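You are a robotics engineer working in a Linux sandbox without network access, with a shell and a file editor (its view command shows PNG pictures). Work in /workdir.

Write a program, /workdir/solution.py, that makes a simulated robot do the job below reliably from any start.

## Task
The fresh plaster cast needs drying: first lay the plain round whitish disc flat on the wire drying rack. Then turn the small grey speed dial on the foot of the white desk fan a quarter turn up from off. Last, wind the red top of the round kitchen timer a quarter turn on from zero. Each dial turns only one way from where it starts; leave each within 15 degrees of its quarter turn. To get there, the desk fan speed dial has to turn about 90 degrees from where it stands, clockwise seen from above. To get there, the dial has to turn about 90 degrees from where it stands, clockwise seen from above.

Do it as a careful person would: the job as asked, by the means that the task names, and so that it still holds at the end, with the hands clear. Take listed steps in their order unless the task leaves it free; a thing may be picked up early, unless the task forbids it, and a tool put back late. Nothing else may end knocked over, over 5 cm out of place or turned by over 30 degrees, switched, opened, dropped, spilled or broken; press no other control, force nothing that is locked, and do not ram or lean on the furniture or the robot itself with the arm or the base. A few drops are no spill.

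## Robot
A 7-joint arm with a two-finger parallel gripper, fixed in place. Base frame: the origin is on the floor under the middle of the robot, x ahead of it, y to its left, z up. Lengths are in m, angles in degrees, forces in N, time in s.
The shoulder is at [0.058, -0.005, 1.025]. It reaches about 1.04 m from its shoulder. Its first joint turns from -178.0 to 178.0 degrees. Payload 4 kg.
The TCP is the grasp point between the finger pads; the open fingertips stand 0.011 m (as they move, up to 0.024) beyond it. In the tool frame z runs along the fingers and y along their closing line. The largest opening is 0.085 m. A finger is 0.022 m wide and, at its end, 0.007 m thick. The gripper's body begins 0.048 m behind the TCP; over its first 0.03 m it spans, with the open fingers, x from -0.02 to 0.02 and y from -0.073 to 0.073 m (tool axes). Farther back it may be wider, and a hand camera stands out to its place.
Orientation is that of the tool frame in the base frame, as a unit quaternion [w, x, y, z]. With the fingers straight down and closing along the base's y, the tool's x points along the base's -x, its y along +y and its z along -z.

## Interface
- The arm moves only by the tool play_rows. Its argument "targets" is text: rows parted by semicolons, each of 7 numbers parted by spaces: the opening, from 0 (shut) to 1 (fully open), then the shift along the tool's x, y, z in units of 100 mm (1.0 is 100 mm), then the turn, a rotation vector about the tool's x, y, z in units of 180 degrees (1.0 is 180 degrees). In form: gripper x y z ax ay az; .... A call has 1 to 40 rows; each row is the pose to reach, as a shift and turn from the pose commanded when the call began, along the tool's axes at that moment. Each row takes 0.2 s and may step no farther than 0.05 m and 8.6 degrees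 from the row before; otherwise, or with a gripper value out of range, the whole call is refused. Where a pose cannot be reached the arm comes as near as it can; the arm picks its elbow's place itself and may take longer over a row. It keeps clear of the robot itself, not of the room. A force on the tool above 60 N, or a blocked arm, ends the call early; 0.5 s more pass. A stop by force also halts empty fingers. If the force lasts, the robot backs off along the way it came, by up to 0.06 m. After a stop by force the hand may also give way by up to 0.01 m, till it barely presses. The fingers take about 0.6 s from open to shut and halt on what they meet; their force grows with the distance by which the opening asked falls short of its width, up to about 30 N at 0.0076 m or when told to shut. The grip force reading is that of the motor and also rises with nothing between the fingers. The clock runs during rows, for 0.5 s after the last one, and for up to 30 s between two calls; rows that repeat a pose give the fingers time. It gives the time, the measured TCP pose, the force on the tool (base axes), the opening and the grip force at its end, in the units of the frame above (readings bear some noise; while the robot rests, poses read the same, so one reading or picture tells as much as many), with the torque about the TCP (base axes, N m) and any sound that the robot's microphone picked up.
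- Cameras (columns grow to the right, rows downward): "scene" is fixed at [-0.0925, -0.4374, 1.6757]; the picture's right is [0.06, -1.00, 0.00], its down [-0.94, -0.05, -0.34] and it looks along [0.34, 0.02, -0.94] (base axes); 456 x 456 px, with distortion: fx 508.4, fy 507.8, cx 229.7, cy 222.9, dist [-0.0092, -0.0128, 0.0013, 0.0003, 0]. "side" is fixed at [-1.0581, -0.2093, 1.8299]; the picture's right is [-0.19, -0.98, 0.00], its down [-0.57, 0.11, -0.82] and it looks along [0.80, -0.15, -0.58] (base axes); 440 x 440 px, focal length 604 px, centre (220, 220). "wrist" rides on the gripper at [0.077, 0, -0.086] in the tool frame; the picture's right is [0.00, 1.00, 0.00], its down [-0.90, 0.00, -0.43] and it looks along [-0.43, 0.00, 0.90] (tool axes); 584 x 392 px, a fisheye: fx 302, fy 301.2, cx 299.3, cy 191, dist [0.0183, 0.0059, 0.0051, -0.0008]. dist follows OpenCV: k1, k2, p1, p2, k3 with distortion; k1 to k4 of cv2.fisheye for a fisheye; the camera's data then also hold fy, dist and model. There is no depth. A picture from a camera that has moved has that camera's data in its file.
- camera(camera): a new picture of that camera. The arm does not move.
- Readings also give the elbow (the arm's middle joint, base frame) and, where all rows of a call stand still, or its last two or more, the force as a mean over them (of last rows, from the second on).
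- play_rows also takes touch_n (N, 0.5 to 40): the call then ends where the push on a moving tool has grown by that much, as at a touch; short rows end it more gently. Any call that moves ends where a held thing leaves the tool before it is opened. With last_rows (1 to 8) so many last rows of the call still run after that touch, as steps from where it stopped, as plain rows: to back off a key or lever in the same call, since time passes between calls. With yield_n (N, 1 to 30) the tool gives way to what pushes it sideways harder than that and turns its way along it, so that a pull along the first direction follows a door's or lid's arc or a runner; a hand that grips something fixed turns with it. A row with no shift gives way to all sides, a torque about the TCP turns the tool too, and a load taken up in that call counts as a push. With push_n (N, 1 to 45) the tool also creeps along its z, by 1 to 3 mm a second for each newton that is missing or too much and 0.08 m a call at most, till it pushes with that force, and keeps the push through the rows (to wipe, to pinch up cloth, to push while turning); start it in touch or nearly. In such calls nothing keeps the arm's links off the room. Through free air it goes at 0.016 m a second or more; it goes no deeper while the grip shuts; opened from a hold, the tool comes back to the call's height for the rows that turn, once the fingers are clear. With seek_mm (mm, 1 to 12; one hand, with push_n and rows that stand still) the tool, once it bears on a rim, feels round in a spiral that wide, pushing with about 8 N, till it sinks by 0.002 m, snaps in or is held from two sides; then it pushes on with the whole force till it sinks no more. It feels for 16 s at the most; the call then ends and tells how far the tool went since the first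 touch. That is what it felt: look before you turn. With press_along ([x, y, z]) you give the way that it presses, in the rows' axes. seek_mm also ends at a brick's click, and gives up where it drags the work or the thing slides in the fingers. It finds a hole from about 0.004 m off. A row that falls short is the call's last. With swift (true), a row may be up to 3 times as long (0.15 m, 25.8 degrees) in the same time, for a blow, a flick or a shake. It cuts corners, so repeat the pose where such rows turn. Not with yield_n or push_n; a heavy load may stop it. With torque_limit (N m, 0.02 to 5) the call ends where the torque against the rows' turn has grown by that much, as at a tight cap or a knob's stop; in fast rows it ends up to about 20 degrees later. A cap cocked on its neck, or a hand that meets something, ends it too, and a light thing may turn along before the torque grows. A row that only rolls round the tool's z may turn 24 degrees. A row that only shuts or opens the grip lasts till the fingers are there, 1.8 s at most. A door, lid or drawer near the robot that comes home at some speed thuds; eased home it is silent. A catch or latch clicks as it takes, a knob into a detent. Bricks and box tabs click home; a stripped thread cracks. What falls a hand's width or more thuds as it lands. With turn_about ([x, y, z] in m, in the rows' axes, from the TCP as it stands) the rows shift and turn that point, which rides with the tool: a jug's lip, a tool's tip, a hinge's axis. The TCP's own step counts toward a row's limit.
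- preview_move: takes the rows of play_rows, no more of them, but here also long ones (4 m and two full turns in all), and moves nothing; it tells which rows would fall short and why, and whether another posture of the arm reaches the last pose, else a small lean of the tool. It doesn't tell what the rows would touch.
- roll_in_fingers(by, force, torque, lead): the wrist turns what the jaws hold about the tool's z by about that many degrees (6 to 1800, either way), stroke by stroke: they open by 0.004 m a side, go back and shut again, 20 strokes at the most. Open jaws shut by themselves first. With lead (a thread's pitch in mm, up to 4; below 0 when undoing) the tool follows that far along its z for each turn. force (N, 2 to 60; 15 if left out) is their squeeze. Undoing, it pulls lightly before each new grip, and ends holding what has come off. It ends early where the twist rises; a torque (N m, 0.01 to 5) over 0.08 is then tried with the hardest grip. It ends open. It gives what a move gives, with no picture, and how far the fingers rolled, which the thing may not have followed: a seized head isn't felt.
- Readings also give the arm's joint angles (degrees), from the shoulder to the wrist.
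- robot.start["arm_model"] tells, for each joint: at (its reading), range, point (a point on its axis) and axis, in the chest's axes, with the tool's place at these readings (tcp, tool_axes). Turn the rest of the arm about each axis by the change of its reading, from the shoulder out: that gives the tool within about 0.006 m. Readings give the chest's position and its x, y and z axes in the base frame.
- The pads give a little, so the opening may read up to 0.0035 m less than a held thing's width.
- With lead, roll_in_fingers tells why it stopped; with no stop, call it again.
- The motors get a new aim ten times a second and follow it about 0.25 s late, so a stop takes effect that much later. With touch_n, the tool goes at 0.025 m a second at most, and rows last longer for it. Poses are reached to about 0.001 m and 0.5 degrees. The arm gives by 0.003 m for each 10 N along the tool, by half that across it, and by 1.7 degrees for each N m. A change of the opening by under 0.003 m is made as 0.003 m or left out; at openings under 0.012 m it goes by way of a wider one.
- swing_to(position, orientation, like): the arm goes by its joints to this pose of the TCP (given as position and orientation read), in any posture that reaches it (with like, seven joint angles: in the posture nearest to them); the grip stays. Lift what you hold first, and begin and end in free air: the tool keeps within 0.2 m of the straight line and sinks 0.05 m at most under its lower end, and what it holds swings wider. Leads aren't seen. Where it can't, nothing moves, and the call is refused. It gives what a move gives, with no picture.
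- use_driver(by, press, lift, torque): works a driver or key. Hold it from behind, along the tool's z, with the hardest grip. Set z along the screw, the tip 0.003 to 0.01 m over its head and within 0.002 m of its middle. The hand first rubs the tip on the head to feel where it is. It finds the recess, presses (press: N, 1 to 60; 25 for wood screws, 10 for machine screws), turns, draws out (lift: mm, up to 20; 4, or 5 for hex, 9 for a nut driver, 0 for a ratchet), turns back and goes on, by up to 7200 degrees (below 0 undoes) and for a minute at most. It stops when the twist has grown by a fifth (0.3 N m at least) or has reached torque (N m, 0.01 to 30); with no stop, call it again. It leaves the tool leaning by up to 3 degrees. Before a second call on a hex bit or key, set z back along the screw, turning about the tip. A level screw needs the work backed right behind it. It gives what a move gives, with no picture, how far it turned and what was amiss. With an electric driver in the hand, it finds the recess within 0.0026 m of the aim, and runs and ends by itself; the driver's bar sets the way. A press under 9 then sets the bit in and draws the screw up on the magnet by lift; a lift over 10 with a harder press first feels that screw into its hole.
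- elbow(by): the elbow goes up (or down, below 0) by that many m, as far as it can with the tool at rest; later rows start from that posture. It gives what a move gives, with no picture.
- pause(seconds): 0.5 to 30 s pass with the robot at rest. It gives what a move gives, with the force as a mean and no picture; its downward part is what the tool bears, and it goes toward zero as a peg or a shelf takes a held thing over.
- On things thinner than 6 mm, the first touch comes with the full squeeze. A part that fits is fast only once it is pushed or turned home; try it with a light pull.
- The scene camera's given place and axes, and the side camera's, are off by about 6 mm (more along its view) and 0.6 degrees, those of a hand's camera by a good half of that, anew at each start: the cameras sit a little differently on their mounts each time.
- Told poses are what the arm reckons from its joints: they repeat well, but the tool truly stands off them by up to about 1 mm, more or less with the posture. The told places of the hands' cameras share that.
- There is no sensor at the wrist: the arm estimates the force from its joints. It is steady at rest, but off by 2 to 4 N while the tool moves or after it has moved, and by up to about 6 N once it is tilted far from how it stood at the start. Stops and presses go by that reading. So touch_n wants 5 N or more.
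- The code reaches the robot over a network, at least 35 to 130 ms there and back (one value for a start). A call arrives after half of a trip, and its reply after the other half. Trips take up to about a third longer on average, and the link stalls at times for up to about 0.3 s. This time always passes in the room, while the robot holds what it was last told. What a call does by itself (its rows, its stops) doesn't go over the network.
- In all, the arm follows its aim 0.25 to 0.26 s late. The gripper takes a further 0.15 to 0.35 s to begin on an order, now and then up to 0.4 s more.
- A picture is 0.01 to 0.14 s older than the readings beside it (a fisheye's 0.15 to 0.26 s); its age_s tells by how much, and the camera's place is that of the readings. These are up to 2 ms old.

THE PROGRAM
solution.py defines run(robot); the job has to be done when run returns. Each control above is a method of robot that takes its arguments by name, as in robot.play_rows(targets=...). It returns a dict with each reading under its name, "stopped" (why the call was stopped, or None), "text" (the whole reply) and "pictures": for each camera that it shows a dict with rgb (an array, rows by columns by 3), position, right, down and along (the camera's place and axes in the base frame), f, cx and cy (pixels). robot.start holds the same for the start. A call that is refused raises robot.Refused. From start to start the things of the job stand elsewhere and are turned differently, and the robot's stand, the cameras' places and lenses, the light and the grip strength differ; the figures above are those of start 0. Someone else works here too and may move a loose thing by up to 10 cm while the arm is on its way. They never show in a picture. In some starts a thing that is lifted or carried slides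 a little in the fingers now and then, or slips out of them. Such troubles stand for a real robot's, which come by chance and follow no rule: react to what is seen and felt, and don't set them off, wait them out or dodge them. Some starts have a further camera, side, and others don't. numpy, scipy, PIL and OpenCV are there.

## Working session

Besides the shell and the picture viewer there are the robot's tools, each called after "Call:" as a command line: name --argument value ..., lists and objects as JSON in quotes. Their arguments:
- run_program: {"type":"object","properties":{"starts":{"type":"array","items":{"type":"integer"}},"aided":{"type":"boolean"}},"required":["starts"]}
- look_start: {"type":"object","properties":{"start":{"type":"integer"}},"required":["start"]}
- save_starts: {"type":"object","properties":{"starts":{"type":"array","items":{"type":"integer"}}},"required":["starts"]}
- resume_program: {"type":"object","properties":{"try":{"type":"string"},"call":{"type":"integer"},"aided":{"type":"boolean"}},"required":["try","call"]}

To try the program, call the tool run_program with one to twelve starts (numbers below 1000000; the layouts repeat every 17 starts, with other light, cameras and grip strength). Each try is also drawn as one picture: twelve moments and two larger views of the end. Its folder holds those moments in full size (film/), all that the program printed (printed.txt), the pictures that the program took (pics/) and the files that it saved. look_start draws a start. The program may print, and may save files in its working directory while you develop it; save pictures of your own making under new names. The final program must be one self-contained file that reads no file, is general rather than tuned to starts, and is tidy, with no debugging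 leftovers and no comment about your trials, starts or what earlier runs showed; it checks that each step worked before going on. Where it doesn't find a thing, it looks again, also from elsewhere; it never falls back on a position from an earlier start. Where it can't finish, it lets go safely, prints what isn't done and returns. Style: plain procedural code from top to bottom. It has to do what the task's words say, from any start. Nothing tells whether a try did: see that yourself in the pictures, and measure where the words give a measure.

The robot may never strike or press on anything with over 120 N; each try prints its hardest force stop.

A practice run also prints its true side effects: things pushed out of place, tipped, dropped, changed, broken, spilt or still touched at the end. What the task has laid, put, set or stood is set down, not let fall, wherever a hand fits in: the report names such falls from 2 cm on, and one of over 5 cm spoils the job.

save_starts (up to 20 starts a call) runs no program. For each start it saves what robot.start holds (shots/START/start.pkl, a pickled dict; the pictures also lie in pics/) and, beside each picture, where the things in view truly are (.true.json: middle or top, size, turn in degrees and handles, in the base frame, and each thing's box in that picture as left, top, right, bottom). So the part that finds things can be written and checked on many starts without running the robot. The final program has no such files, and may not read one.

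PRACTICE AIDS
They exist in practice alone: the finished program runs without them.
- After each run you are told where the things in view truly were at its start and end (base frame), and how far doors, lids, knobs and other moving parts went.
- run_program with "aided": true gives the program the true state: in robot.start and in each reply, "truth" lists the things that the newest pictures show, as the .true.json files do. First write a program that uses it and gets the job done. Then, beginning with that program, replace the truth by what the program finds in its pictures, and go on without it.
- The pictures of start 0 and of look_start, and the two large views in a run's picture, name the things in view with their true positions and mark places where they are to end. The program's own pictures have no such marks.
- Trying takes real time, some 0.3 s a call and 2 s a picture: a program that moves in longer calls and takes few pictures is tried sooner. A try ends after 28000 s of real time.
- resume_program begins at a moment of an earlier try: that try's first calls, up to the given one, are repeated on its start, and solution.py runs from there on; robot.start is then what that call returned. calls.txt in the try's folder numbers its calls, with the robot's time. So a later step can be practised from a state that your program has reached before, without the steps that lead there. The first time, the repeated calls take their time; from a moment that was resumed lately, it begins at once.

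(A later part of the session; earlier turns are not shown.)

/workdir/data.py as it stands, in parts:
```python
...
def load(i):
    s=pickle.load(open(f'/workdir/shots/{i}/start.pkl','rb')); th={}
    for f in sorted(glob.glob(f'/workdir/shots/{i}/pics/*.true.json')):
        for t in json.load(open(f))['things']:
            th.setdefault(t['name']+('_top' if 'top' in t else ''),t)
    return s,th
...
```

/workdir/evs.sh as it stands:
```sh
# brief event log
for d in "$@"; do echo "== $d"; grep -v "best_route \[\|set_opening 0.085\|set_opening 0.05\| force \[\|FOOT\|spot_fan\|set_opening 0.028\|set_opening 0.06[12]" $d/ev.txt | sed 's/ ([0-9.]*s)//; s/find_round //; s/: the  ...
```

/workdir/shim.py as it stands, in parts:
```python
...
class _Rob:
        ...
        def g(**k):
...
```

Call:
run_program --starts '[131,132,133,135,142,143,145,148,149,150,152,147]' --aided true

```text
start 131: the program ran to its end; ended at 218 s after 152 calls; force stops 0; side effects: none; picture: runs/018_start131/film.png
truly, at the start (base frame, m): fresh round cast middle [0.085, -0.625, 0.748], turned 0.0 degrees; drying rack top [0.095, -0.485, 0.771], turned 0.0 degrees; desk fan speed dial middle [0.243, -0.535, 0.781], turned to 0.0 degrees (shut 0.0, open 120.0); dial middle [0.191, -0.741, 0.788], turned to 0.0 degrees (shut 0.0, open 355.0); desk fan head middle [0.33, -0.535, 1.006], turned to 0.0 degrees (shut 0.0, open 25.0); desk fan vanes middle [0.258, -0.535, 1.006], turned to -0.0 degrees (shut 0.0, open 360.0)
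truly, at the end (base frame, m): fresh round cast middle [0.096, -0.454, 0.779], turned 0.0 degrees; drying rack top [0.095, -0.485, 0.771], turned 0.0 degrees; desk fan speed dial middle [0.243, -0.535, 0.781], turned to 89.2 degrees (shut 0.0, open 120.0); dial middle [0.196, -0.742, 0.788], turned to 89.4 degrees (shut 0.0, open 355.0); desk fan vanes middle [0.258, -0.535, 1.006], turned to 22653.2 degrees (shut 0.0, open 360.0); drying rack middle [0.095, -0.484, 0.756], turned 0.0 degrees; alginate jar lid middle [-0.1, -0.455, 0.842], turned 0.0 degrees; desk fan head middle [0.33, -0.535, 1.006], turned to 0.2 degrees (shut 0.0, open 25.0); alginate jar middle [-0.1, -0.455, 0.792], turned 0.0 degrees; powder spoon middle [-0.065, -0.575, 0.749], turned 4.0 degrees; desk fan middle [0.305, -0.535, 0.876], turned 0.0 degrees; plaster jar lid middle [-0.215, -0.455, 0.842], turned 0.0 degrees; square mould middle [0.055, -0.71, 0.755], turned 8.0 degrees; mixing stick middle [-0.206, -0.562, 0.811], turned 0.0 degrees; plaster jar middle [-0.215, -0.455, 0.792], turned 0.0 degrees; mixing stick middle [-0.206, -0.585, 0.811], turned 0.0 degrees
truly, parts that move: desk fan speed dial turns from 0 (shut) to 120 (open) degrees: 0 at the start, 0 to 89.2 on the way, 89.2 at the end; dial turns from 0 (shut) to 355 (open) degrees: 0 at the start, 0 to 91.2 on the way, 89.4 at the end; desk fan head turns from 0 (shut) to 25 (open) degrees: 0 at the start, 0 to 0.2 on the way, 0.2 at the end; desk fan vanes turns from 0 (shut) to 360 (open) degrees: -0 at the start, -0 to 22653.2 on the way, 22653.2 at the end; kitchen scale tare button slides from 0 (shut) to 2 (open) mm: -0 at the start, -0 to -0 on the way, -0 at the end; vibrator plate slides from 0 (shut) to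 3 (open) mm: -0 at the start, -0 to -0 on the way, -0 at the end; vibrator switch turns from -12 (shut) to 12 (open) degrees: -12 at the start, -12 to -12 on the way, -12 at the end; vibrator speed dial turns from -80 (shut) to 80 (open) degrees: -80 at the start, -80 to -80 on the way, -80 at the end

start 132: the program ran to its end; ended at 228 s after 159 calls; force stops 0; side effects: none; picture: runs/018_start132/film.png
truly, at the start (base frame, m): fresh round cast middle [0.337, -0.67, 0.748], turned 68.0 degrees; drying rack top [0.145, -0.435, 0.771], turned 0.0 degrees; desk fan speed dial middle [0.293, -0.485, 0.781], turned to 0.0 degrees (shut 0.0, open 120.0); dial middle [0.224, -0.705, 0.788], turned to 0.0 degrees (shut 0.0, open 355.0); alginate jar lid middle [-0.05, -0.405, 0.842], turned 0.0 degrees; plaster jar lid middle [-0.165, -0.405, 0.842], turned 0.0 degrees; alginate jar middle [-0.05, -0.405, 0.792], turned 0.0 degrees; mixing stick middle [-0.156, -0.512, 0.811], turned 0.0 degrees; plaster jar middle [-0.165, -0.405, 0.792], turned 0.0 degrees; mixing stick middle [-0.156, -0.535, 0.811], turned 0.0 degrees; mixing stick middle [-0.156, -0.558, 0.811], turned 0.0 degrees; water jug middle [-0.305, -0.43, 0.812], turned -160.0 degrees; stick pot middle [-0.17, -0.535, 0.782], turned 0.0 degrees; powder spoon middle [-0.015, -0.525, 0.749], turned 4.0 degrees; desk fan vanes middle [0.308, -0.485, 1.006], turned to -0.0 degrees (shut 0.0, open 360.0); drying rack middle [0.145, -0.434, 0.756], turned 0.0 degrees
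truly, at the end (base frame, m): fresh round cast middle [0.142, -0.404, 0.779], turned 128.0 degrees; drying rack top [0.145, -0.435, 0.771], turned 0.0 degrees; desk fan speed dial middle [0.293, -0.485, 0.781], turned to 89.8 degrees (shut 0.0, open 120.0); dial middle [0.227, -0.706, 0.788], turned to 87.6 degrees (shut 0.0, open 355.0); desk fan vanes middle [0.308, -0.485, 1.006], turned to 22044.8 degrees (shut 0.0, open 360.0); drying rack middle [0.145, -0.434, 0.756], turned 0.0 degrees; alginate jar lid middle [-0.05, -0.405, 0.842], turned 0.0 degrees; desk fan head middle [0.38, -0.485, 1.006], turned to 0.2 degrees (shut 0.0, open 25.0); alginate jar middle [-0.05, -0.405, 0.792], turned 0.0 degrees; powder spoon middle [-0.015, -0.525, 0.749], turned 4.0 degrees; desk fan middle [0.355, -0.485, 0.876], turned 0.0 degrees; plaster jar lid middle [-0.165, -0.405, 0.842], turned 0.0 degrees; square mould middle [0.105, -0.66, 0.755], turned 8.0 degrees; mixing stick middle [-0.156, -0.512, 0.811], turned 0.0 degrees; plaster jar middle [-0.165, -0.405, 0.792], turned 0.0 degrees; mixing stick middle [-0.156, -0.535, 0.811], turned 0.0 degrees
truly, parts that move: desk fan speed dial turns from 0 (shut) to 120 (open) degrees: 0 at the start, 0 to 89.8 on the way, 89.8 at the end; dial turns from 0 (shut) to 355 (open) degrees: 0 at the start, 0 to 89.3 on the way, 87.6 at the end; desk fan vanes turns from 0 (shut) to 360 (open) degrees: -0 at the start, -0 to 22044.8 on the way, 22044.8 at the end; desk fan head turns from 0 (shut) to 25 (open) degrees: 0 at the start, 0 to 0.2 on the way, 0.2 at the end; vibrator plate slides from 0 (shut) to 3 (open) mm: -0 at the start, -0 to -0 on the way, -0 at the end; kitchen scale tare button slides from 0 (shut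) to 2 (open) mm: -0 at the start, -0 to -0 on the way, -0 at the end

start 133: the program ran to its end; ended at 248 s after 158 calls; force stops 0; side effects: none; picture: runs/018_start133/film.png
truly, at the start (base frame, m): fresh round cast middle [0.573, -0.099, 0.748], turned 45.0 degrees; drying rack top [0.481, 0.007, 0.771], turned 45.0 degrees; desk fan speed dial middle [0.621, 0.076, 0.781], turned to 0.0 degrees (shut 0.0, open 120.0); dial middle [0.732, -0.36, 0.788], turned to 0.0 degrees (shut 0.0, open 355.0); mixing stick middle [0.355, -0.293, 0.811], turned 45.0 degrees; alginate jar lid middle [0.322, -0.11, 0.842], turned 45.0 degrees; mixing stick middle [0.338, -0.277, 0.811], turned 45.0 degrees; mixing stick middle [0.322, -0.261, 0.811], turned 45.0 degrees; powder spoon middle [0.431, -0.17, 0.749], turned 49.0 degrees; square mould middle [0.612, -0.18, 0.755], turned 53.0 degrees; kitchen scale middle [0.523, -0.354, 0.749], turned 45.0 degrees; stick pot middle [0.329, -0.286, 0.782], turned 45.0 degrees; plaster jar lid middle [0.24, -0.191, 0.842], turned 45.0 degrees; alginate jar middle [0.322, -0.11, 0.792], turned 45.0 degrees; desk fan vanes middle [0.632, 0.087, 1.006], turned to -0.0 degrees (shut 0.0, open 360.0); kitchen scale tare button middle [0.623, -0.376, 0.759], slid to -0.0 (shut 0.0, open 0.002)
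truly, at the end (base frame, m): fresh round cast middle [0.459, 0.028, 0.779], turned 45.0 degrees; drying rack top [0.481, 0.007, 0.771], turned 45.0 degrees; desk fan speed dial middle [0.621, 0.076, 0.781], turned to 91.0 degrees (shut 0.0, open 120.0); dial middle [0.734, -0.359, 0.788], turned to 87.4 degrees (shut 0.0, open 355.0); alginate jar lid middle [0.322, -0.11, 0.842], turned 45.0 degrees; drying rack middle [0.48, 0.007, 0.756], turned 45.0 degrees; desk fan vanes middle [0.632, 0.087, 1.006], turned to 22602.5 degrees (shut 0.0, open 360.0); alginate jar middle [0.322, -0.11, 0.792], turned 45.0 degrees; powder spoon middle [0.431, -0.17, 0.749], turned 49.0 degrees; plaster jar lid middle [0.24, -0.191, 0.842], turned 45.0 degrees; desk fan head middle [0.682, 0.137, 1.006], turned to 0.2 degrees (shut 0.0, open 25.0); plaster jar middle [0.24, -0.191, 0.792], turned 45.0 degrees; mixing stick middle [0.322, -0.261, 0.811], turned 45.0 degrees; mixing stick middle [0.338, -0.277, 0.811], turned 45.0 degrees; mixing stick middle [0.355, -0.293, 0.811], turned 45.0 degrees; desk fan middle [0.665, 0.12, 0.876], turned 45.0 degrees
truly, parts that move: desk fan speed dial turns from 0 (shut) to 120 (open) degrees: 0 at the start, 0 to 91 on the way, 91 at the end; dial turns from 0 (shut) to 355 (open) degrees: 0 at the start, 0 to 89 on the way, 87.4 at the end; desk fan vanes turns from 0 (shut) to 360 (open) degrees: -0 at the start, -0 to 22602.5 on the way, 22602.5 at the end; kitchen scale tare button slides from 0 (shut) to 2 (open) mm: -0 at the start, -0 to -0 on the way, -0 at the end; desk fan head turns from 0 (shut) to 25 (open) degrees: 0 at the start, 0 to 0.2 on the way, 0.2 at the end; vibrator plate slides from 0 (shut) to 3 (open)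 mm: -0 at the start, -0 to -0 on the way, -0 at the end; vibrator switch turns from -12 (shut) to 12 (open) degrees: -12 at the start, -12 to -12 on the way, -12 at the end; vibrator speed dial turns from -80 (shut) to 80 (open) degrees: -80 at the start, -80 to -80 on the way, -80 at the end

start 135: the program ran to its end; ended at 191 s after 121 calls; force stops 0; side effects: none; picture: runs/018_start135/film.png
truly, at the start (base frame, m): fresh round cast middle [0.085, -0.575, 0.748], turned 0.0 degrees; drying rack top [0.095, -0.435, 0.771], turned 0.0 degrees; desk fan speed dial middle [0.243, -0.485, 0.781], turned to 0.0 degrees (shut 0.0, open 120.0); dial middle [0.15, -0.664, 0.788], turned to 0.0 degrees (shut 0.0, open 355.0); desk fan head middle [0.33, -0.485, 1.006], turned to 0.0 degrees (shut 0.0, open 25.0); desk fan vanes middle [0.258, -0.485, 1.006], turned to -0.0 degrees (shut 0.0, open 360.0); desk fan middle [0.305, -0.485, 0.876], turned 0.0 degrees; desk fan plug middle [0.476, -0.6, 0.9], turned -90.0 degrees; desk fan cord middle [0.448, -0.572, 0.777]
truly, at the end (base frame, m): fresh round cast middle [0.095, -0.405, 0.779], turned -4.0 degrees; drying rack top [0.095, -0.435, 0.771], turned 0.0 degrees; desk fan speed dial middle [0.243, -0.485, 0.781], turned to 89.3 degrees (shut 0.0, open 120.0); dial middle [0.151, -0.665, 0.788], turned to 91.9 degrees (shut 0.0, open 355.0); desk fan vanes middle [0.258, -0.485, 1.006], turned to 21336.7 degrees (shut 0.0, open 360.0); drying rack middle [0.095, -0.434, 0.756], turned 0.0 degrees; alginate jar lid middle [-0.1, -0.405, 0.842], turned 0.0 degrees; desk fan head middle [0.33, -0.485, 1.006], turned to 0.2 degrees (shut 0.0, open 25.0); alginate jar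 middle [-0.1, -0.405, 0.792], turned 0.0 degrees; powder spoon middle [-0.065, -0.525, 0.749], turned 4.0 degrees; desk fan middle [0.305, -0.485, 0.876], turned 0.0 degrees; plaster jar lid middle [-0.215, -0.405, 0.842], turned 0.0 degrees; square mould middle [0.055, -0.66, 0.755], turned 8.0 degrees; kitchen timer middle [0.151, -0.665, 0.757], turned -15.0 degrees; mixing stick middle [-0.206, -0.512, 0.811], turned 0.0 degrees; plaster jar middle [-0.215, -0.405, 0.792], turned 0.0 degrees
truly, parts that move: desk fan speed dial turns from 0 (shut) to 120 (open) degrees: 0 at the start, 0 to 89.3 on the way, 89.3 at the end; dial turns from 0 (shut) to 355 (open) degrees: 0 at the start, 0 to 93.3 on the way, 91.9 at the end; desk fan head turns from 0 (shut) to 25 (open) degrees: 0 at the start, 0 to 0.2 on the way, 0.2 at the end; desk fan vanes turns from 0 (shut) to 360 (open) degrees: -0 at the start, -0 to 21336.7 on the way, 21336.7 at the end; kitchen scale tare button slides from 0 (shut) to 2 (open) mm: -0 at the start, -0 to -0 on the way, -0 at the end; vibrator plate slides from 0 (shut) to 3 (open) mm: -0 at the start, -0 to -0 on the way, -0 at the end

start 142: the program ran to its end; ended at 226 s after 127 calls; force stops 0; side effects: none; picture: runs/018_start142/film.png
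truly, at the start (base frame, m): fresh round cast middle [0.68, -0.374, 0.748], turned -87.0 degrees; drying rack top [0.375, -0.311, 0.771], turned 45.0 degrees; desk fan speed dial middle [0.515, -0.242, 0.781], turned to 0.0 degrees (shut 0.0, open 120.0); dial middle [0.436, -0.526, 0.788], turned to 0.0 degrees (shut 0.0, open 355.0); alginate jar lid middle [0.216, -0.428, 0.842], turned 45.0 degrees; plaster jar lid middle [0.134, -0.509, 0.842], turned 45.0 degrees; alginate jar middle [0.216, -0.428, 0.792], turned 45.0 degrees; mixing stick middle [0.216, -0.579, 0.811], turned 45.0 degrees; plaster jar middle [0.134, -0.509, 0.792], turned 45.0 degrees; mixing stick middle [0.232, -0.595, 0.811], turned 45.0 degrees; mixing stick middle [0.249, -0.611, 0.811], turned 45.0 degrees; desk fan vanes middle [0.526, -0.231, 1.006], turned to -0.0 degrees (shut 0.0, open 360.0); drying rack middle [0.374, -0.311, 0.756], turned 45.0 degrees; powder spoon middle [0.325, -0.488, 0.749], turned 49.0 degrees; stick pot middle [0.223, -0.605, 0.782], turned 45.0 degrees; water jug middle [0.053, -0.626, 0.812], turned -115.0 degrees
truly, at the end (base frame, m): fresh round cast middle [0.353, -0.289, 0.779], turned -12.0 degrees; drying rack top [0.375, -0.311, 0.771], turned 45.0 degrees; desk fan speed dial middle [0.515, -0.242, 0.781], turned to 90.7 degrees (shut 0.0, open 120.0); dial middle [0.437, -0.527, 0.788], turned to 91.4 degrees (shut 0.0, open 355.0); desk fan vanes middle [0.525, -0.231, 1.006], turned to 23715.2 degrees (shut 0.0, open 360.0); drying rack middle [0.374, -0.311, 0.756], turned 45.0 degrees; alginate jar lid middle [0.216, -0.428, 0.842], turned 45.0 degrees; desk fan head middle [0.576, -0.181, 1.006], turned to 0.2 degrees (shut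 0.0, open 25.0); alginate jar middle [0.216, -0.428, 0.792], turned 45.0 degrees; powder spoon middle [0.325, -0.488, 0.749], turned 49.0 degrees; desk fan middle [0.559, -0.198, 0.876], turned 45.0 degrees; kitchen timer middle [0.437, -0.527, 0.757], turned 44.0 degrees; plaster jar lid middle [0.134, -0.509, 0.842], turned 45.0 degrees; square mould middle [0.506, -0.499, 0.755], turned 53.0 degrees; mixing stick middle [0.216, -0.579, 0.811], turned 45.0 degrees; plaster jar middle [0.134, -0.509, 0.792], turned 45.0 degrees
truly, parts that move: desk fan speed dial turns from 0 (shut) to 120 (open) degrees: 0 at the start, 0 to 90.7 on the way, 90.7 at the end; dial turns from 0 (shut) to 355 (open) degrees: 0 at the start, 0 to 92.9 on the way, 91.4 at the end; desk fan vanes turns from 0 (shut) to 360 (open) degrees: -0 at the start, -0 to 23715.2 on the way, 23715.2 at the end; desk fan head turns from 0 (shut) to 25 (open) degrees: 0 at the start, 0 to 0.2 on the way, 0.2 at the end; vibrator plate slides from 0 (shut) to 3 (open) mm: -0 at the start, -0 to -0 on the way, -0 at the end; kitchen scale tare button slides from 0 (shut) to 2 (open) mm: -0 at the start, -0 to -0 on the way, -0 at the end

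start 143: the program ran to its end; ended at 237 s after 147 calls; force stops 0; side effects: none; picture: runs/018_start143/film.png
truly, at the start (base frame, m): fresh round cast middle [0.085, -0.575, 0.748], turned 0.0 degrees; drying rack top [0.095, -0.435, 0.771], turned 0.0 degrees; desk fan speed dial middle [0.243, -0.485, 0.781], turned to 0.0 degrees (shut 0.0, open 120.0); dial middle [0.163, -0.658, 0.788], turned to 0.0 degrees (shut 0.0, open 355.0); desk fan vanes middle [0.258, -0.485, 1.006], turned to -0.0 degrees (shut 0.0, open 360.0); desk fan head middle [0.33, -0.485, 1.006], turned to 0.0 degrees (shut 0.0, open 25.0); desk fan middle [0.305, -0.485, 0.876], turned 0.0 degrees; desk fan plug middle [0.476, -0.6, 0.9], turned -90.0 degrees; drying rack middle [0.095, -0.434, 0.756], turned 0.0 degrees
truly, at the end (base frame, m): fresh round cast middle [0.096, -0.404, 0.779], turned -62.0 degrees; drying rack top [0.095, -0.434, 0.771], turned 0.0 degrees; desk fan speed dial middle [0.243, -0.485, 0.781], turned to 90.4 degrees (shut 0.0, open 120.0); dial middle [0.164, -0.659, 0.788], turned to 91.3 degrees (shut 0.0, open 355.0); desk fan vanes middle [0.258, -0.485, 1.006], turned to 21843.4 degrees (shut 0.0, open 360.0); drying rack middle [0.095, -0.433, 0.756], turned 0.0 degrees; alginate jar lid middle [-0.1, -0.405, 0.842], turned 0.0 degrees; desk fan head middle [0.33, -0.485, 1.006], turned to 0.2 degrees (shut 0.0, open 25.0); alginate jar middle [-0.1, -0.405, 0.792], turned 0.0 degrees; powder spoon middle [-0.065, -0.525, 0.749], turned 4.0 degrees; desk fan middle [0.305, -0.485, 0.876], turned 0.0 degrees; plaster jar lid middle [-0.215, -0.405, 0.842], turned 0.0 degrees; kitchen timer middle [0.164, -0.659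, 0.757], turned -10.0 degrees; square mould middle [0.055, -0.66, 0.755], turned 8.0 degrees; mixing stick middle [-0.206, -0.512, 0.811], turned 0.0 degrees; plaster jar middle [-0.215, -0.405, 0.792], turned 0.0 degrees
truly, parts that move: desk fan speed dial turns from 0 (shut) to 120 (open) degrees: 0 at the start, 0 to 90.8 on the way, 90.4 at the end; dial turns from 0 (shut) to 355 (open) degrees: 0 at the start, 0 to 93.2 on the way, 91.3 at the end; desk fan vanes turns from 0 (shut) to 360 (open) degrees: -0 at the start, -0 to 21843.4 on the way, 21843.4 at the end; desk fan head turns from 0 (shut) to 25 (open) degrees: 0 at the start, 0 to 0.2 on the way, 0.2 at the end; kitchen scale tare button slides from 0 (shut) to 2 (open) mm: -0 at the start, -0 to -0 on the way, -0 at the end; vibrator plate slides from 0 (shut) to 3 (open) mm: -0 at the start, -0 to -0 on the way, -0 at the end

start 145: the program ran to its end; ended at 195 s after 124 calls; force stops 0; side effects: none; picture: runs/018_start145/film.png
truly, at the start (base frame, m): fresh round cast middle [0.205, -0.755, 0.748], turned 91.0 degrees; drying rack top [0.095, -0.485, 0.771], turned 0.0 degrees; desk fan speed dial middle [0.243, -0.535, 0.781], turned to 0.0 degrees (shut 0.0, open 120.0); dial middle [-0.014, -0.68, 0.788], turned to 0.0 degrees (shut 0.0, open 355.0); alginate jar lid middle [-0.1, -0.455, 0.842], turned 0.0 degrees; desk fan vanes middle [0.258, -0.535, 1.006], turned to -0.0 degrees (shut 0.0, open 360.0); alginate jar middle [-0.1, -0.455, 0.792], turned 0.0 degrees; plaster jar lid middle [-0.215, -0.455, 0.842], turned 0.0 degrees; drying rack middle [0.095, -0.484, 0.756], turned 0.0 degrees; desk fan head middle [0.33, -0.535, 1.006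], turned to 0.0 degrees (shut 0.0, open 25.0); plaster jar middle [-0.215, -0.455, 0.792], turned 0.0 degrees; powder spoon middle [-0.065, -0.575, 0.749], turned 4.0 degrees; mixing stick middle [-0.206, -0.562, 0.811], turned 0.0 degrees; mixing stick middle [-0.206, -0.585, 0.811], turned 0.0 degrees; mixing stick middle [-0.206, -0.608, 0.811], turned 0.0 degrees
truly, at the end (base frame, m): fresh round cast middle [0.094, -0.455, 0.779], turned 166.0 degrees; drying rack top [0.095, -0.485, 0.771], turned 0.0 degrees; desk fan speed dial middle [0.243, -0.535, 0.781], turned to 91.0 degrees (shut 0.0, open 120.0); dial middle [-0.013, -0.682, 0.788], turned to 91.6 degrees (shut 0.0, open 355.0); desk fan vanes middle [0.258, -0.535, 1.006], turned to 23007.2 degrees (shut 0.0, open 360.0); drying rack middle [0.095, -0.484, 0.756], turned 0.0 degrees; alginate jar lid middle [-0.1, -0.455, 0.842], turned 0.0 degrees; desk fan head middle [0.33, -0.535, 1.006], turned to 0.2 degrees (shut 0.0, open 25.0); alginate jar middle [-0.1, -0.455, 0.792], turned 0.0 degrees; powder spoon middle [-0.065, -0.575, 0.749], turned 4.0 degrees; desk fan middle [0.305, -0.535, 0.876], turned 0.0 degrees; kitchen timer middle [-0.013, -0.682, 0.757], turned -1.0 degrees; plaster jar lid middle [-0.215, -0.455, 0.842], turned 0.0 degrees; square mould middle [0.055, -0.71, 0.755], turned 8.0 degrees; mixing stick middle [-0.206, -0.562, 0.811], turned 0.0 degrees; plaster jar middle [-0.215, -0.455, 0.792], turned 0.0 degrees
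truly, parts that move: desk fan speed dial turns from 0 (shut) to 120 (open) degrees: 0 at the start, 0 to 91 on the way, 91 at the end; dial turns from 0 (shut) to 355 (open) degrees: 0 at the start, 0 to 93.4 on the way, 91.6 at the end; desk fan vanes turns from 0 (shut) to 360 (open) degrees: -0 at the start, -0 to 23007.2 on the way, 23007.2 at the end; desk fan head turns from 0 (shut) to 25 (open) degrees: 0 at the start, 0 to 0.2 on the way, 0.2 at the end; vibrator plate slides from 0 (shut) to 3 (open) mm: -0 at the start, -0 to -0 on the way, -0 at the end; kitchen scale tare button slides from 0 (shut) to 2 (open) mm: -0 at the start, -0 to -0 on the way, -0 at the end

start 148: the program ran to its end; ended at 216 s after 151 calls; force stops 0; side effects: none; picture: runs/018_start148/film.png
truly, at the start (base frame, m): fresh round cast middle [0.085, -0.625, 0.748], turned 0.0 degrees; drying rack top [0.095, -0.485, 0.771], turned 0.0 degrees; desk fan speed dial middle [0.243, -0.535, 0.781], turned to 0.0 degrees (shut 0.0, open 120.0); dial middle [0.191, -0.741, 0.788], turned to 0.0 degrees (shut 0.0, open 355.0); desk fan vanes middle [0.258, -0.535, 1.006], turned to -0.0 degrees (shut 0.0, open 360.0); desk fan head middle [0.33, -0.535, 1.006], turned to 0.0 degrees (shut 0.0, open 25.0); drying rack middle [0.095, -0.484, 0.756], turned 0.0 degrees; alginate jar lid middle [-0.1, -0.455, 0.842], turned 0.0 degrees; desk fan middle [0.305, -0.535, 0.876], turned 0.0 degrees; alginate jar middle [-0.1, -0.455, 0.792], turned 0.0 degrees; powder spoon middle [-0.065, -0.575, 0.749], turned 4.0 degrees; plaster jar lid middle [-0.215, -0.455, 0.842], turned 0.0 degrees; square mould middle [0.055, -0.71, 0.755], turned 8.0 degrees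; kitchen timer middle [0.191, -0.741, 0.757], turned -154.0 degrees; desk fan plug middle [0.476, -0.65, 0.9], turned -90.0 degrees; mixing stick middle [-0.206, -0.562, 0.811], turned 0.0 degrees
truly, at the end (base frame, m): fresh round cast middle [0.094, -0.454, 0.779], turned 0.0 degrees; drying rack top [0.095, -0.485, 0.771], turned 0.0 degrees; desk fan speed dial middle [0.243, -0.535, 0.781], turned to 90.0 degrees (shut 0.0, open 120.0); dial middle [0.195, -0.742, 0.788], turned to 89.0 degrees (shut 0.0, open 355.0); alginate jar lid middle [-0.1, -0.455, 0.842], turned 0.0 degrees; drying rack middle [0.095, -0.484, 0.756], turned 0.0 degrees; desk fan vanes middle [0.258, -0.535, 1.006], turned to 20832.6 degrees (shut 0.0, open 360.0); alginate jar middle [-0.1, -0.455, 0.792], turned 0.0 degrees; powder spoon middle [-0.065, -0.575, 0.749], turned 4.0 degrees; desk fan head middle [0.33, -0.535, 1.006], turned to 0.2 degrees (shut 0.0, open 25.0); plaster jar lid middle [-0.215, -0.455, 0.842], turned 0.0 degrees; plaster jar middle [-0.215, -0.455, 0.792], turned 0.0 degrees; mixing stick middle [-0.206, -0.562, 0.811], turned 0.0 degrees; desk fan middle [0.305, -0.535, 0.876], turned 0.0 degrees; mixing stick middle [-0.206, -0.585, 0.811], turned 0.0 degrees; mixing stick middle [-0.206, -0.608, 0.811], turned 0.0 degrees
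truly, parts that move: desk fan speed dial turns from 0 (shut) to 120 (open) degrees: 0 at the start, 0 to 90.1 on the way, 90 at the end; dial turns from 0 (shut) to 355 (open) degrees: 0 at the start, 0 to 90.7 on the way, 89 at the end; desk fan vanes turns from 0 (shut) to 360 (open) degrees: -0 at the start, -0 to 20832.6 on the way, 20832.6 at the end; desk fan head turns from 0 (shut) to 25 (open) degrees: 0 at the start, 0 to 0.2 on the way, 0.2 at the end; kitchen scale tare button slides from 0 (shut) to 2 (open) mm: -0 at the start, -0 to -0 on the way, -0 at the end; vibrator plate slides from 0 (shut) to 3 (open) mm: -0 at the start, -0 to -0 on the way, -0 at the end

start 149: the program ran to its end; ended at 227 s after 142 calls; force stops 0; side effects: none; picture: runs/018_start149/film.png
truly, at the start (base frame, m): fresh round cast middle [0.337, -0.67, 0.748], turned 68.0 degrees; drying rack top [0.145, -0.435, 0.771], turned 0.0 degrees; desk fan speed dial middle [0.293, -0.485, 0.781], turned to 0.0 degrees (shut 0.0, open 120.0); dial middle [0.224, -0.705, 0.788], turned to 0.0 degrees (shut 0.0, open 355.0); desk fan vanes middle [0.308, -0.485, 1.006], turned to -0.0 degrees (shut 0.0, open 360.0); desk fan head middle [0.38, -0.485, 1.006], turned to 0.0 degrees (shut 0.0, open 25.0); desk fan middle [0.355, -0.485, 0.876], turned 0.0 degrees; drying rack middle [0.145, -0.434, 0.756], turned 0.0 degrees; desk fan plug middle [0.526, -0.6, 0.9], turned -90.0 degrees
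truly, at the end (base frame, m): fresh round cast middle [0.145, -0.406, 0.779], turned 127.0 degrees; drying rack top [0.145, -0.435, 0.771], turned 0.0 degrees; desk fan speed dial middle [0.293, -0.485, 0.781], turned to 90.0 degrees (shut 0.0, open 120.0); dial middle [0.226, -0.705, 0.788], turned to 91.4 degrees (shut 0.0, open 355.0); desk fan vanes middle [0.308, -0.485, 1.006], turned to 22248.6 degrees (shut 0.0, open 360.0); drying rack middle [0.145, -0.434, 0.756], turned 0.0 degrees; alginate jar lid middle [-0.05, -0.405, 0.842], turned 0.0 degrees; desk fan head middle [0.38, -0.485, 1.006], turned to 0.2 degrees (shut 0.0, open 25.0); alginate jar middle [-0.05, -0.405, 0.792], turned 0.0 degrees; powder spoon middle [-0.015, -0.525, 0.749], turned 4.0 degrees; desk fan middle [0.355, -0.485, 0.876], turned 0.0 degrees; plaster jar lid middle [-0.165, -0.405, 0.842], turned 0.0 degrees; square mould middle [0.105, -0.66, 0.755], turned 8.0 degrees; mixing stick middle [-0.156, -0.512, 0.811], turned 0.0 degrees; mixing stick middle [-0.156, -0.535, 0.811], turned 0.0 degrees; plaster jar middle [-0.165, -0.405, 0.792], turned 0.0 degrees
truly, parts that move: desk fan speed dial turns from 0 (shut) to 120 (open) degrees: 0 at the start, 0 to 90 on the way, 90 at the end; dial turns from 0 (shut) to 355 (open) degrees: 0 at the start, 0 to 93.6 on the way, 91.4 at the end; desk fan vanes turns from 0 (shut) to 360 (open) degrees: -0 at the start, -0 to 22248.6 on the way, 22248.6 at the end; desk fan head turns from 0 (shut) to 25 (open) degrees: 0 at the start, 0 to 0.2 on the way, 0.2 at the end; vibrator plate slides from 0 (shut) to 3 (open) mm: -0 at the start, -0 to -0 on the way, -0 at the end; kitchen scale tare button slides from 0 (shut) to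 2 (open) mm: -0 at the start, -0 to -0 on the way, -0 at the end

start 150: the program ran to its end; ended at 272 s after 142 calls; force stops 0; side effects: none; picture: runs/018_start150/film.png
truly, at the start (base frame, m): fresh round cast middle [0.573, -0.099, 0.748], turned 45.0 degrees; drying rack top [0.481, 0.007, 0.771], turned 45.0 degrees; desk fan speed dial middle [0.621, 0.076, 0.781], turned to 0.0 degrees (shut 0.0, open 120.0); dial middle [0.732, -0.36, 0.788], turned to 0.0 degrees (shut 0.0, open 355.0); desk fan vanes middle [0.632, 0.087, 1.006], turned to -0.0 degrees (shut 0.0, open 360.0); desk fan head middle [0.682, 0.137, 1.006], turned to 0.0 degrees (shut 0.0, open 25.0); drying rack middle [0.48, 0.007, 0.756], turned 45.0 degrees; alginate jar lid middle [0.322, -0.11, 0.842], turned 45.0 degrees; desk fan middle [0.665, 0.12, 0.876], turned 45.0 degrees; alginate jar middle [0.322, -0.11, 0.792], turned 45.0 degrees; powder spoon middle [0.431, -0.17, 0.749], turned 49.0 degrees; plaster jar lid middle [0.24, -0.191, 0.842], turned 45.0 degrees
truly, at the end (base frame, m): fresh round cast middle [0.46, 0.027, 0.779], turned 45.0 degrees; drying rack top [0.481, 0.007, 0.771], turned 45.0 degrees; desk fan speed dial middle [0.621, 0.076, 0.781], turned to 91.1 degrees (shut 0.0, open 120.0); dial middle [0.734, -0.361, 0.788], turned to 90.4 degrees (shut 0.0, open 355.0); alginate jar lid middle [0.322, -0.11, 0.842], turned 45.0 degrees; drying rack middle [0.48, 0.007, 0.756], turned 45.0 degrees; desk fan vanes middle [0.632, 0.087, 1.006], turned to 22653.2 degrees (shut 0.0, open 360.0); alginate jar middle [0.322, -0.11, 0.792], turned 45.0 degrees; powder spoon middle [0.431, -0.17, 0.749], turned 49.0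 degrees; plaster jar lid middle [0.24, -0.191, 0.842], turned 45.0 degrees; desk fan head middle [0.682, 0.138, 1.006], turned to 0.2 degrees (shut 0.0, open 25.0); plaster jar middle [0.24, -0.191, 0.792], turned 45.0 degrees; mixing stick middle [0.322, -0.261, 0.811], turned 45.0 degrees; mixing stick middle [0.338, -0.277, 0.811], turned 45.0 degrees; desk fan middle [0.665, 0.12, 0.876], turned 45.0 degrees; mixing stick middle [0.355, -0.293, 0.811], turned 45.0 degrees
truly, parts that move: desk fan speed dial turns from 0 (shut) to 120 (open) degrees: 0 at the start, 0 to 91.1 on the way, 91.1 at the end; dial turns from 0 (shut) to 355 (open) degrees: 0 at the start, 0 to 92.7 on the way, 90.4 at the end; desk fan vanes turns from 0 (shut) to 360 (open) degrees: -0 at the start, -0 to 22653.2 on the way, 22653.2 at the end; desk fan head turns from 0 (shut) to 25 (open) degrees: 0 at the start, 0 to 0.2 on the way, 0.2 at the end; kitchen scale tare button slides from 0 (shut) to 2 (open) mm: -0 at the start, -0 to -0 on the way, -0 at the end; vibrator plate slides from 0 (shut) to 3 (open) mm: -0 at the start, -0 to -0 on the way, -0 at the end; vibrator switch turns from -12 (shut) to 12 (open) degrees: -12 at the start, -12 to -12 on the way, -12 at the end; vibrator speed dial turns from -80 (shut) to 80 (open) degrees: -80 at the start, -80 to -80 on the way, -80 at the end

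start 152: the program ran to its end; ended at 193 s after 123 calls; force stops 0; side effects: none; picture: runs/018_start152/film.png
truly, at the start (base frame, m): fresh round cast middle [0.085, -0.575, 0.748], turned 0.0 degrees; drying rack top [0.095, -0.435, 0.771], turned 0.0 degrees; desk fan speed dial middle [0.243, -0.485, 0.781], turned to 0.0 degrees (shut 0.0, open 120.0); dial middle [0.15, -0.664, 0.788], turned to 0.0 degrees (shut 0.0, open 355.0); desk fan vanes middle [0.258, -0.485, 1.006], turned to -0.0 degrees (shut 0.0, open 360.0); desk fan head middle [0.33, -0.485, 1.006], turned to 0.0 degrees (shut 0.0, open 25.0); desk fan middle [0.305, -0.485, 0.876], turned 0.0 degrees; drying rack middle [0.095, -0.434, 0.756], turned 0.0 degrees
truly, at the end (base frame, m): fresh round cast middle [0.096, -0.406, 0.779], turned 60.0 degrees; drying rack top [0.095, -0.435, 0.771], turned 0.0 degrees; desk fan speed dial middle [0.243, -0.485, 0.781], turned to 89.8 degrees (shut 0.0, open 120.0); dial middle [0.151, -0.666, 0.788], turned to 90.6 degrees (shut 0.0, open 355.0); desk fan vanes middle [0.258, -0.485, 1.006], turned to 23107.1 degrees (shut 0.0, open 360.0); drying rack middle [0.095, -0.434, 0.756], turned 0.0 degrees; alginate jar lid middle [-0.1, -0.405, 0.842], turned 0.0 degrees; desk fan head middle [0.329, -0.485, 1.006], turned to 0.2 degrees (shut 0.0, open 25.0); alginate jar middle [-0.1, -0.405, 0.792], turned 0.0 degrees; powder spoon middle [-0.065, -0.525, 0.749], turned 4.0 degrees; desk fan middle [0.305, -0.485, 0.876], turned 0.0 degrees; plaster jar lid middle [-0.215, -0.405, 0.842], turned 0.0 degrees; square mould middle [0.055, -0.66, 0.755], turned 8.0 degrees; kitchen timer middle [0.151, -0.666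, 0.757], turned -16.0 degrees; mixing stick middle [-0.206, -0.512, 0.811], turned 0.0 degrees; mixing stick middle [-0.206, -0.535, 0.811], turned 0.0 degrees
truly, parts that move: desk fan speed dial turns from 0 (shut) to 120 (open) degrees: 0 at the start, 0 to 89.8 on the way, 89.8 at the end; dial turns from 0 (shut) to 355 (open) degrees: 0 at the start, 0 to 92 on the way, 90.6 at the end; desk fan vanes turns from 0 (shut) to 360 (open) degrees: -0 at the start, -0 to 23107.1 on the way, 23107.1 at the end; desk fan head turns from 0 (shut) to 25 (open) degrees: 0 at the start, 0 to 0.2 on the way, 0.2 at the end; kitchen scale tare button slides from 0 (shut) to 2 (open) mm: -0 at the start, -0 to -0 on the way, -0 at the end; vibrator plate slides from 0 (shut) to 3 (open) mm: -0 at the start, -0 to -0 on the way, -0 at the end

start 147: the program ran to its end; ended at 223 s after 127 calls; force stops 0; side effects: none; picture: runs/018_start147/film.png
truly, at the start (base frame, m): fresh round cast middle [0.195, -0.698, 0.748], turned -123.0 degrees; drying rack top [0.095, -0.435, 0.771], turned 0.0 degrees; desk fan speed dial middle [0.243, -0.485, 0.781], turned to 0.0 degrees (shut 0.0, open 120.0); dial middle [-0.014, -0.63, 0.788], turned to 0.0 degrees (shut 0.0, open 355.0); desk fan vanes middle [0.258, -0.485, 1.006], turned to -0.0 degrees (shut 0.0, open 360.0); desk fan head middle [0.33, -0.485, 1.006], turned to 0.0 degrees (shut 0.0, open 25.0); drying rack middle [0.095, -0.434, 0.756], turned 0.0 degrees; alginate jar lid middle [-0.1, -0.405, 0.842], turned 0.0 degrees; alginate jar middle [-0.1, -0.405, 0.792], turned 0.0 degrees; powder spoon middle [-0.065, -0.525, 0.749], turned 4.0 degrees; desk fan middle [0.305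, -0.485, 0.876], turned 0.0 degrees; kitchen timer middle [-0.014, -0.63, 0.757], turned 0.0 degrees; square mould middle [0.055, -0.66, 0.755], turned 8.0 degrees; plaster jar lid middle [-0.215, -0.405, 0.842], turned 0.0 degrees; mixing stick middle [-0.206, -0.512, 0.811], turned 0.0 degrees; mixing stick middle [-0.206, -0.535, 0.811], turned 0.0 degrees
truly, at the end (base frame, m): fresh round cast middle [0.094, -0.404, 0.779], turned -33.0 degrees; drying rack top [0.095, -0.435, 0.771], turned 0.0 degrees; desk fan speed dial middle [0.243, -0.484, 0.781], turned to 89.0 degrees (shut 0.0, open 120.0); dial middle [-0.013, -0.632, 0.788], turned to 90.2 degrees (shut 0.0, open 355.0); desk fan vanes middle [0.258, -0.485, 1.006], turned to 25382.4 degrees (shut 0.0, open 360.0); drying rack middle [0.095, -0.434, 0.756], turned 0.0 degrees; alginate jar lid middle [-0.1, -0.405, 0.842], turned 0.0 degrees; desk fan head middle [0.329, -0.485, 1.006], turned to 0.2 degrees (shut 0.0, open 25.0); alginate jar middle [-0.1, -0.405, 0.792], turned 0.0 degrees; powder spoon middle [-0.065, -0.525, 0.749], turned 4.0 degrees; desk fan middle [0.305, -0.485, 0.876], turned 0.0 degrees; kitchen timer middle [-0.013, -0.632, 0.757], turned -2.0 degrees; plaster jar lid middle [-0.215, -0.405, 0.842], turned 0.0 degrees; square mould middle [0.055, -0.66, 0.755], turned 8.0 degrees; mixing stick middle [-0.206, -0.512, 0.811], turned 0.0 degrees; plaster jar middle [-0.215, -0.405, 0.792], turned 0.0 degrees
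truly, parts that move: desk fan speed dial turns from 0 (shut) to 120 (open) degrees: 0 at the start, 0 to 89.1 on the way, 89 at the end; dial turns from 0 (shut) to 355 (open) degrees: 0 at the start, 0 to 92 on the way, 90.2 at the end; desk fan vanes turns from 0 (shut) to 360 (open) degrees: -0 at the start, -0 to 25382.4 on the way, 25382.4 at the end; desk fan head turns from 0 (shut) to 25 (open) degrees: 0 at the start, 0 to 0.2 on the way, 0.2 at the end; vibrator plate slides from 0 (shut) to 3 (open) mm: -0 at the start, -0 to -0 on the way, -0 at the end; kitchen scale tare button slides from 0 (shut) to 2 (open) mm: -0 at the start, -0 to -0 on the way, -0 at the end; vibrator switch turns from -12 (shut) to 12 (open) degrees: -12 at the start, -12 to -12 on the way, -12 at the end; vibrator speed dial turns from -80 (shut) to 80 (open) degrees: -80 at the start, -80 to -80 on the way, -80 at the end
```

```bash
cd /workdir && cat > marg.py <<'E'
import sys,glob,re
for f in sorted(glob.glob(f'runs/{sys.argv[1]}/ev.txt')):
    L=open(f).read().split('\n'); g=lambda p:[l for l in L if re.search(p,l)]
    sc=lambda p:[float(l.split()[5]) for l in g(p)]
    print(f.split('/')[1],'fan %.2f'%float(g('spot_fan')[-1].split()[-2]),'knob %.2f'%min(sc('KNOB')),'foot %.2f'%min(sc('FOOT')),
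      'rack %.2f'%float([l for l in g('find_rack') if l.split()[0]=='5'][0].split()[-2]),'cast1 %.2f'%min(sc('CAST 1')[2:]),'cast3 %.2f'%max(sc('CAST 3')[-3:-1]),'tim1 %.2f'%min(sc('TIMER 1')[2:]),
      'ptr',[(int(float(l.split()[3])),float(l.split()[4])) for l in g('pointer_b')],'mark',[l.split()[3].replace('.000','') for l in g('mark_b')],
      'read',g('timer_reading')[-1].split()[3],'miss',len(g('close_in False')),'slip',len(g('left the tool')),'none',len(g('best_route None')),'stops',len(g('STOP')))
E
python marg.py '018_*'; sh evs.sh runs/018_start133 | tail -22
```

```text
018_start131 fan 1.04 knob 0.42 foot 0.43 rack 0.49 cast1 0.39 cast3 0.46 tim1 0.57 ptr [(0, 0.363), (-89, 0.188)] mark ['116', '114'] read 86.950 miss 0 slip 0 none 0 stops 1
018_start132 fan 1.15 knob 0.47 foot 0.40 rack 0.52 cast1 0.34 cast3 0.39 tim1 0.48 ptr [(0, 0.356), (-89, 0.253)] mark ['None', '2', '0'] read 87.490 miss 0 slip 0 none 0 stops 1
018_start133 fan 1.04 knob 0.43 foot 0.40 rack 0.49 cast1 0.38 cast3 0.49 tim1 0.44 ptr [(45, 0.327), (-45, 0.224)] mark ['None', 'None', '-173', '-175'] read 88.660 miss 0 slip 0 none 0 stops 1
018_start135 fan 1.15 knob 0.38 foot 0.40 rack 0.45 cast1 0.42 cast3 0.40 tim1 0.60 ptr [(-1, 0.276), (-88, 0.159)] mark ['-103', '-104'] read 91.100 miss 0 slip 0 none 0 stops 1
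018_start142 fan 1.15 knob 0.43 foot 0.46 rack 0.45 cast1 0.42 cast3 0.44 tim1 0.65 ptr [(44, 0.296), (-46, 0.244)] mark ['-45', '-46'] read 90.670 miss 0 slip 0 none 0 stops 1
018_start143 fan 1.15 knob 0.44 foot 0.45 rack 0.47 cast1 0.24 cast3 0.45 tim1 0.65 ptr [(0, 0.335), (-91, 0.252)] mark ['-99', '-100'] read 90.420 miss 1 slip 0 none 0 stops 1
018_start145 fan 1.16 knob 0.43 foot 0.40 rack 0.50 cast1 0.43 cast3 0.36 tim1 0.65 ptr [(0, 0.345), (-91, 0.248)] mark ['-90', '-91'] read 90.730 miss 0 slip 0 none 0 stops 1
018_start147 fan 1.20 knob 0.38 foot 0.37 rack 0.48 cast1 0.48 cast3 0.48 tim1 0.66 ptr [(0, 0.373), (-89, 0.258)] mark ['-90', '-92'] read 89.740 miss 0 slip 0 none 0 stops 1
018_start148 fan 1.18 knob 0.41 foot 0.40 rack 0.51 cast1 0.52 cast3 0.43 tim1 0.58 ptr [(0, 0.394), (-90, 0.256)] mark ['115', '112'] read 85.860 miss 0 slip 0 none 0 stops 1
018_start149 fan 0.98 knob 0.42 foot 0.37 rack 0.48 cast1 0.36 cast3 0.38 tim1 0.49 ptr [(0, 0.344), (-90, 0.259)] mark ['None', '2', '2'] read 90.410 miss 0 slip 0 none 0 stops 1
018_start150 fan 1.21 knob 0.43 foot 0.39 rack 0.47 cast1 0.38 cast3 0.42 tim1 0.56 ptr [(45, 0.366), (-45, 0.283)] mark ['None', 'None', '-172', '-174'] read 89.050 miss 0 slip 0 none 0 stops 1
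018_start152 fan 1.19 knob 0.41 foot 0.38 rack 0.44 cast1 0.50 cast3 0.41 tim1 0.62 ptr [(0, 0.34), (-91, 0.262)] mark ['-103', '-105'] read 90.120 miss 0 slip 0 none 0 stops 1
 14 117.8 SOUND None ool's z of: [230.0, -250.0]|chest position: [-0.0001, 0.0, 1.0248]|chest axes: [[1.0, 0.0, 0.0001],
 15 136.5 KNOB 1 0.468 err [0.6 0. ] 
 15 136.5 pointer_bearing -45.000 0.224 91.000
 18 155.1 TIMER 3 0.648 err [ 0.3 -0.3] 
 19 168.2 TIMER 1 0.520 err [ 0.8 -0.4] 
 19 168.2 mark_bearing None 0.000 -82.000
 20 179.0 TIMER 1 0.442 err [0.9 0.3] 
 20 179.0 mark_bearing None 0.000 -82.000
 21 192.3 TIMER 1 0.635 err [ 0.1 -0.2] 
 21 192.3 mark_bearing -173.000 0.000 -82.000
 21 192.3 timer_reading 0.000
 22 203.7 TIMER 1 0.628 err [ 0.2 -0.2] 
 22 203.7 TIMER 1 0.628 err [ 0.2 -0.2] 
 23 207.1 TIMER 1 0.626 err [ 0.5 -0.1] 
 23 207.1 TIMER 1 0.626 err [ 0.5 -0.1] 
 23 209.4 close_in True
 23 216.3 press_down [-2.7, 2.5, 14.5] [ 0.727 -0.361  0.787 27.233 20.   ] [0.7276, -0.363, 0.8019]
 23 232.7 press_down [-5.2, 2.8, 18.8] [ 0.725 -0.36   0.785 27.233 20.   ] [0.7257, -0.3622, 0.802]
 24 242.8 TIMER 1 0.650 err [ 0.7 -0.7] 
 24 242.8 mark_bearing -175.000 88.000 -85.000
 24 242.8 timer_reading 88.660
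 25 248.4 CAST 1 0.380 err [ 0.4 -1.   0. ] tilt 0/0
```

```bash
cd /workdir && cat > t_rk.py <<'E'
import glob,re,numpy as np,pickle
for f in sorted(glob.glob('runs/01[5-8]*/ev.txt')):
    R=[(int(l.split()[0]),[float(x) for x in re.findall(r'-?\d+\.\d*',l.split('find_rack')[1])]) for l in open(f) if 'find_rack' in l]
    d=pickle.load(open(f[:-6]+'log.pkl','rb')); c=d['log'][-1]['known']['drying rack_top']; c=np.array(c.get('top') or c['centre'])
    for i,r in R[1:]:
        e=np.linalg.norm(np.array(r[:2])-c[:2])
        if e>0.005 and r[4]>0.25: print(f.split('/')[1],i,r[:2],r[3],r[4],'err %.3f'%e)
E
python t_rk.py; sh evs.sh runs/018_start143 | grep -A8 "^  8.*lies"
```

```text
015_start11 18 [0.095, -0.42] 0.0 0.309 err 0.014
015_start5 8 [0.098, -0.463] 0.0 0.275 err 0.028
016_start17 8 [0.121, -0.45] 0.0 0.289 err 0.030
016_start18 8 [0.407, -0.342] 45.0 0.254 err 0.045
017_start19 8 [0.121, -0.486] 0.0 0.357 err 0.026
  8  40.0 lies_on_rack False
  9  48.4 CAST 1 0.582 err [-0.3  0.4  0. ] tilt 0/0
  9  48.4 CAST 1 0.582 err [-0.3  0.4  0. ] tilt 0/0
 10  52.5 CAST 1 0.244 err [-68.  -13.2   0. ] tilt 0/0
 10  52.5 CAST 1 0.532 err [-0.5  0.8  0. ] tilt 0/0
 10  53.6 close_in False
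 13  69.2 TIMER 3 0.625 err [-0.3 -0.3] 
 13  69.2 find_rack [ 0.094 -0.436  0.74 ] 0.000 0.465
 13  69.2 CAST 3 0.533 err [-0.7 -0.2  0. ] tilt 0/0
```

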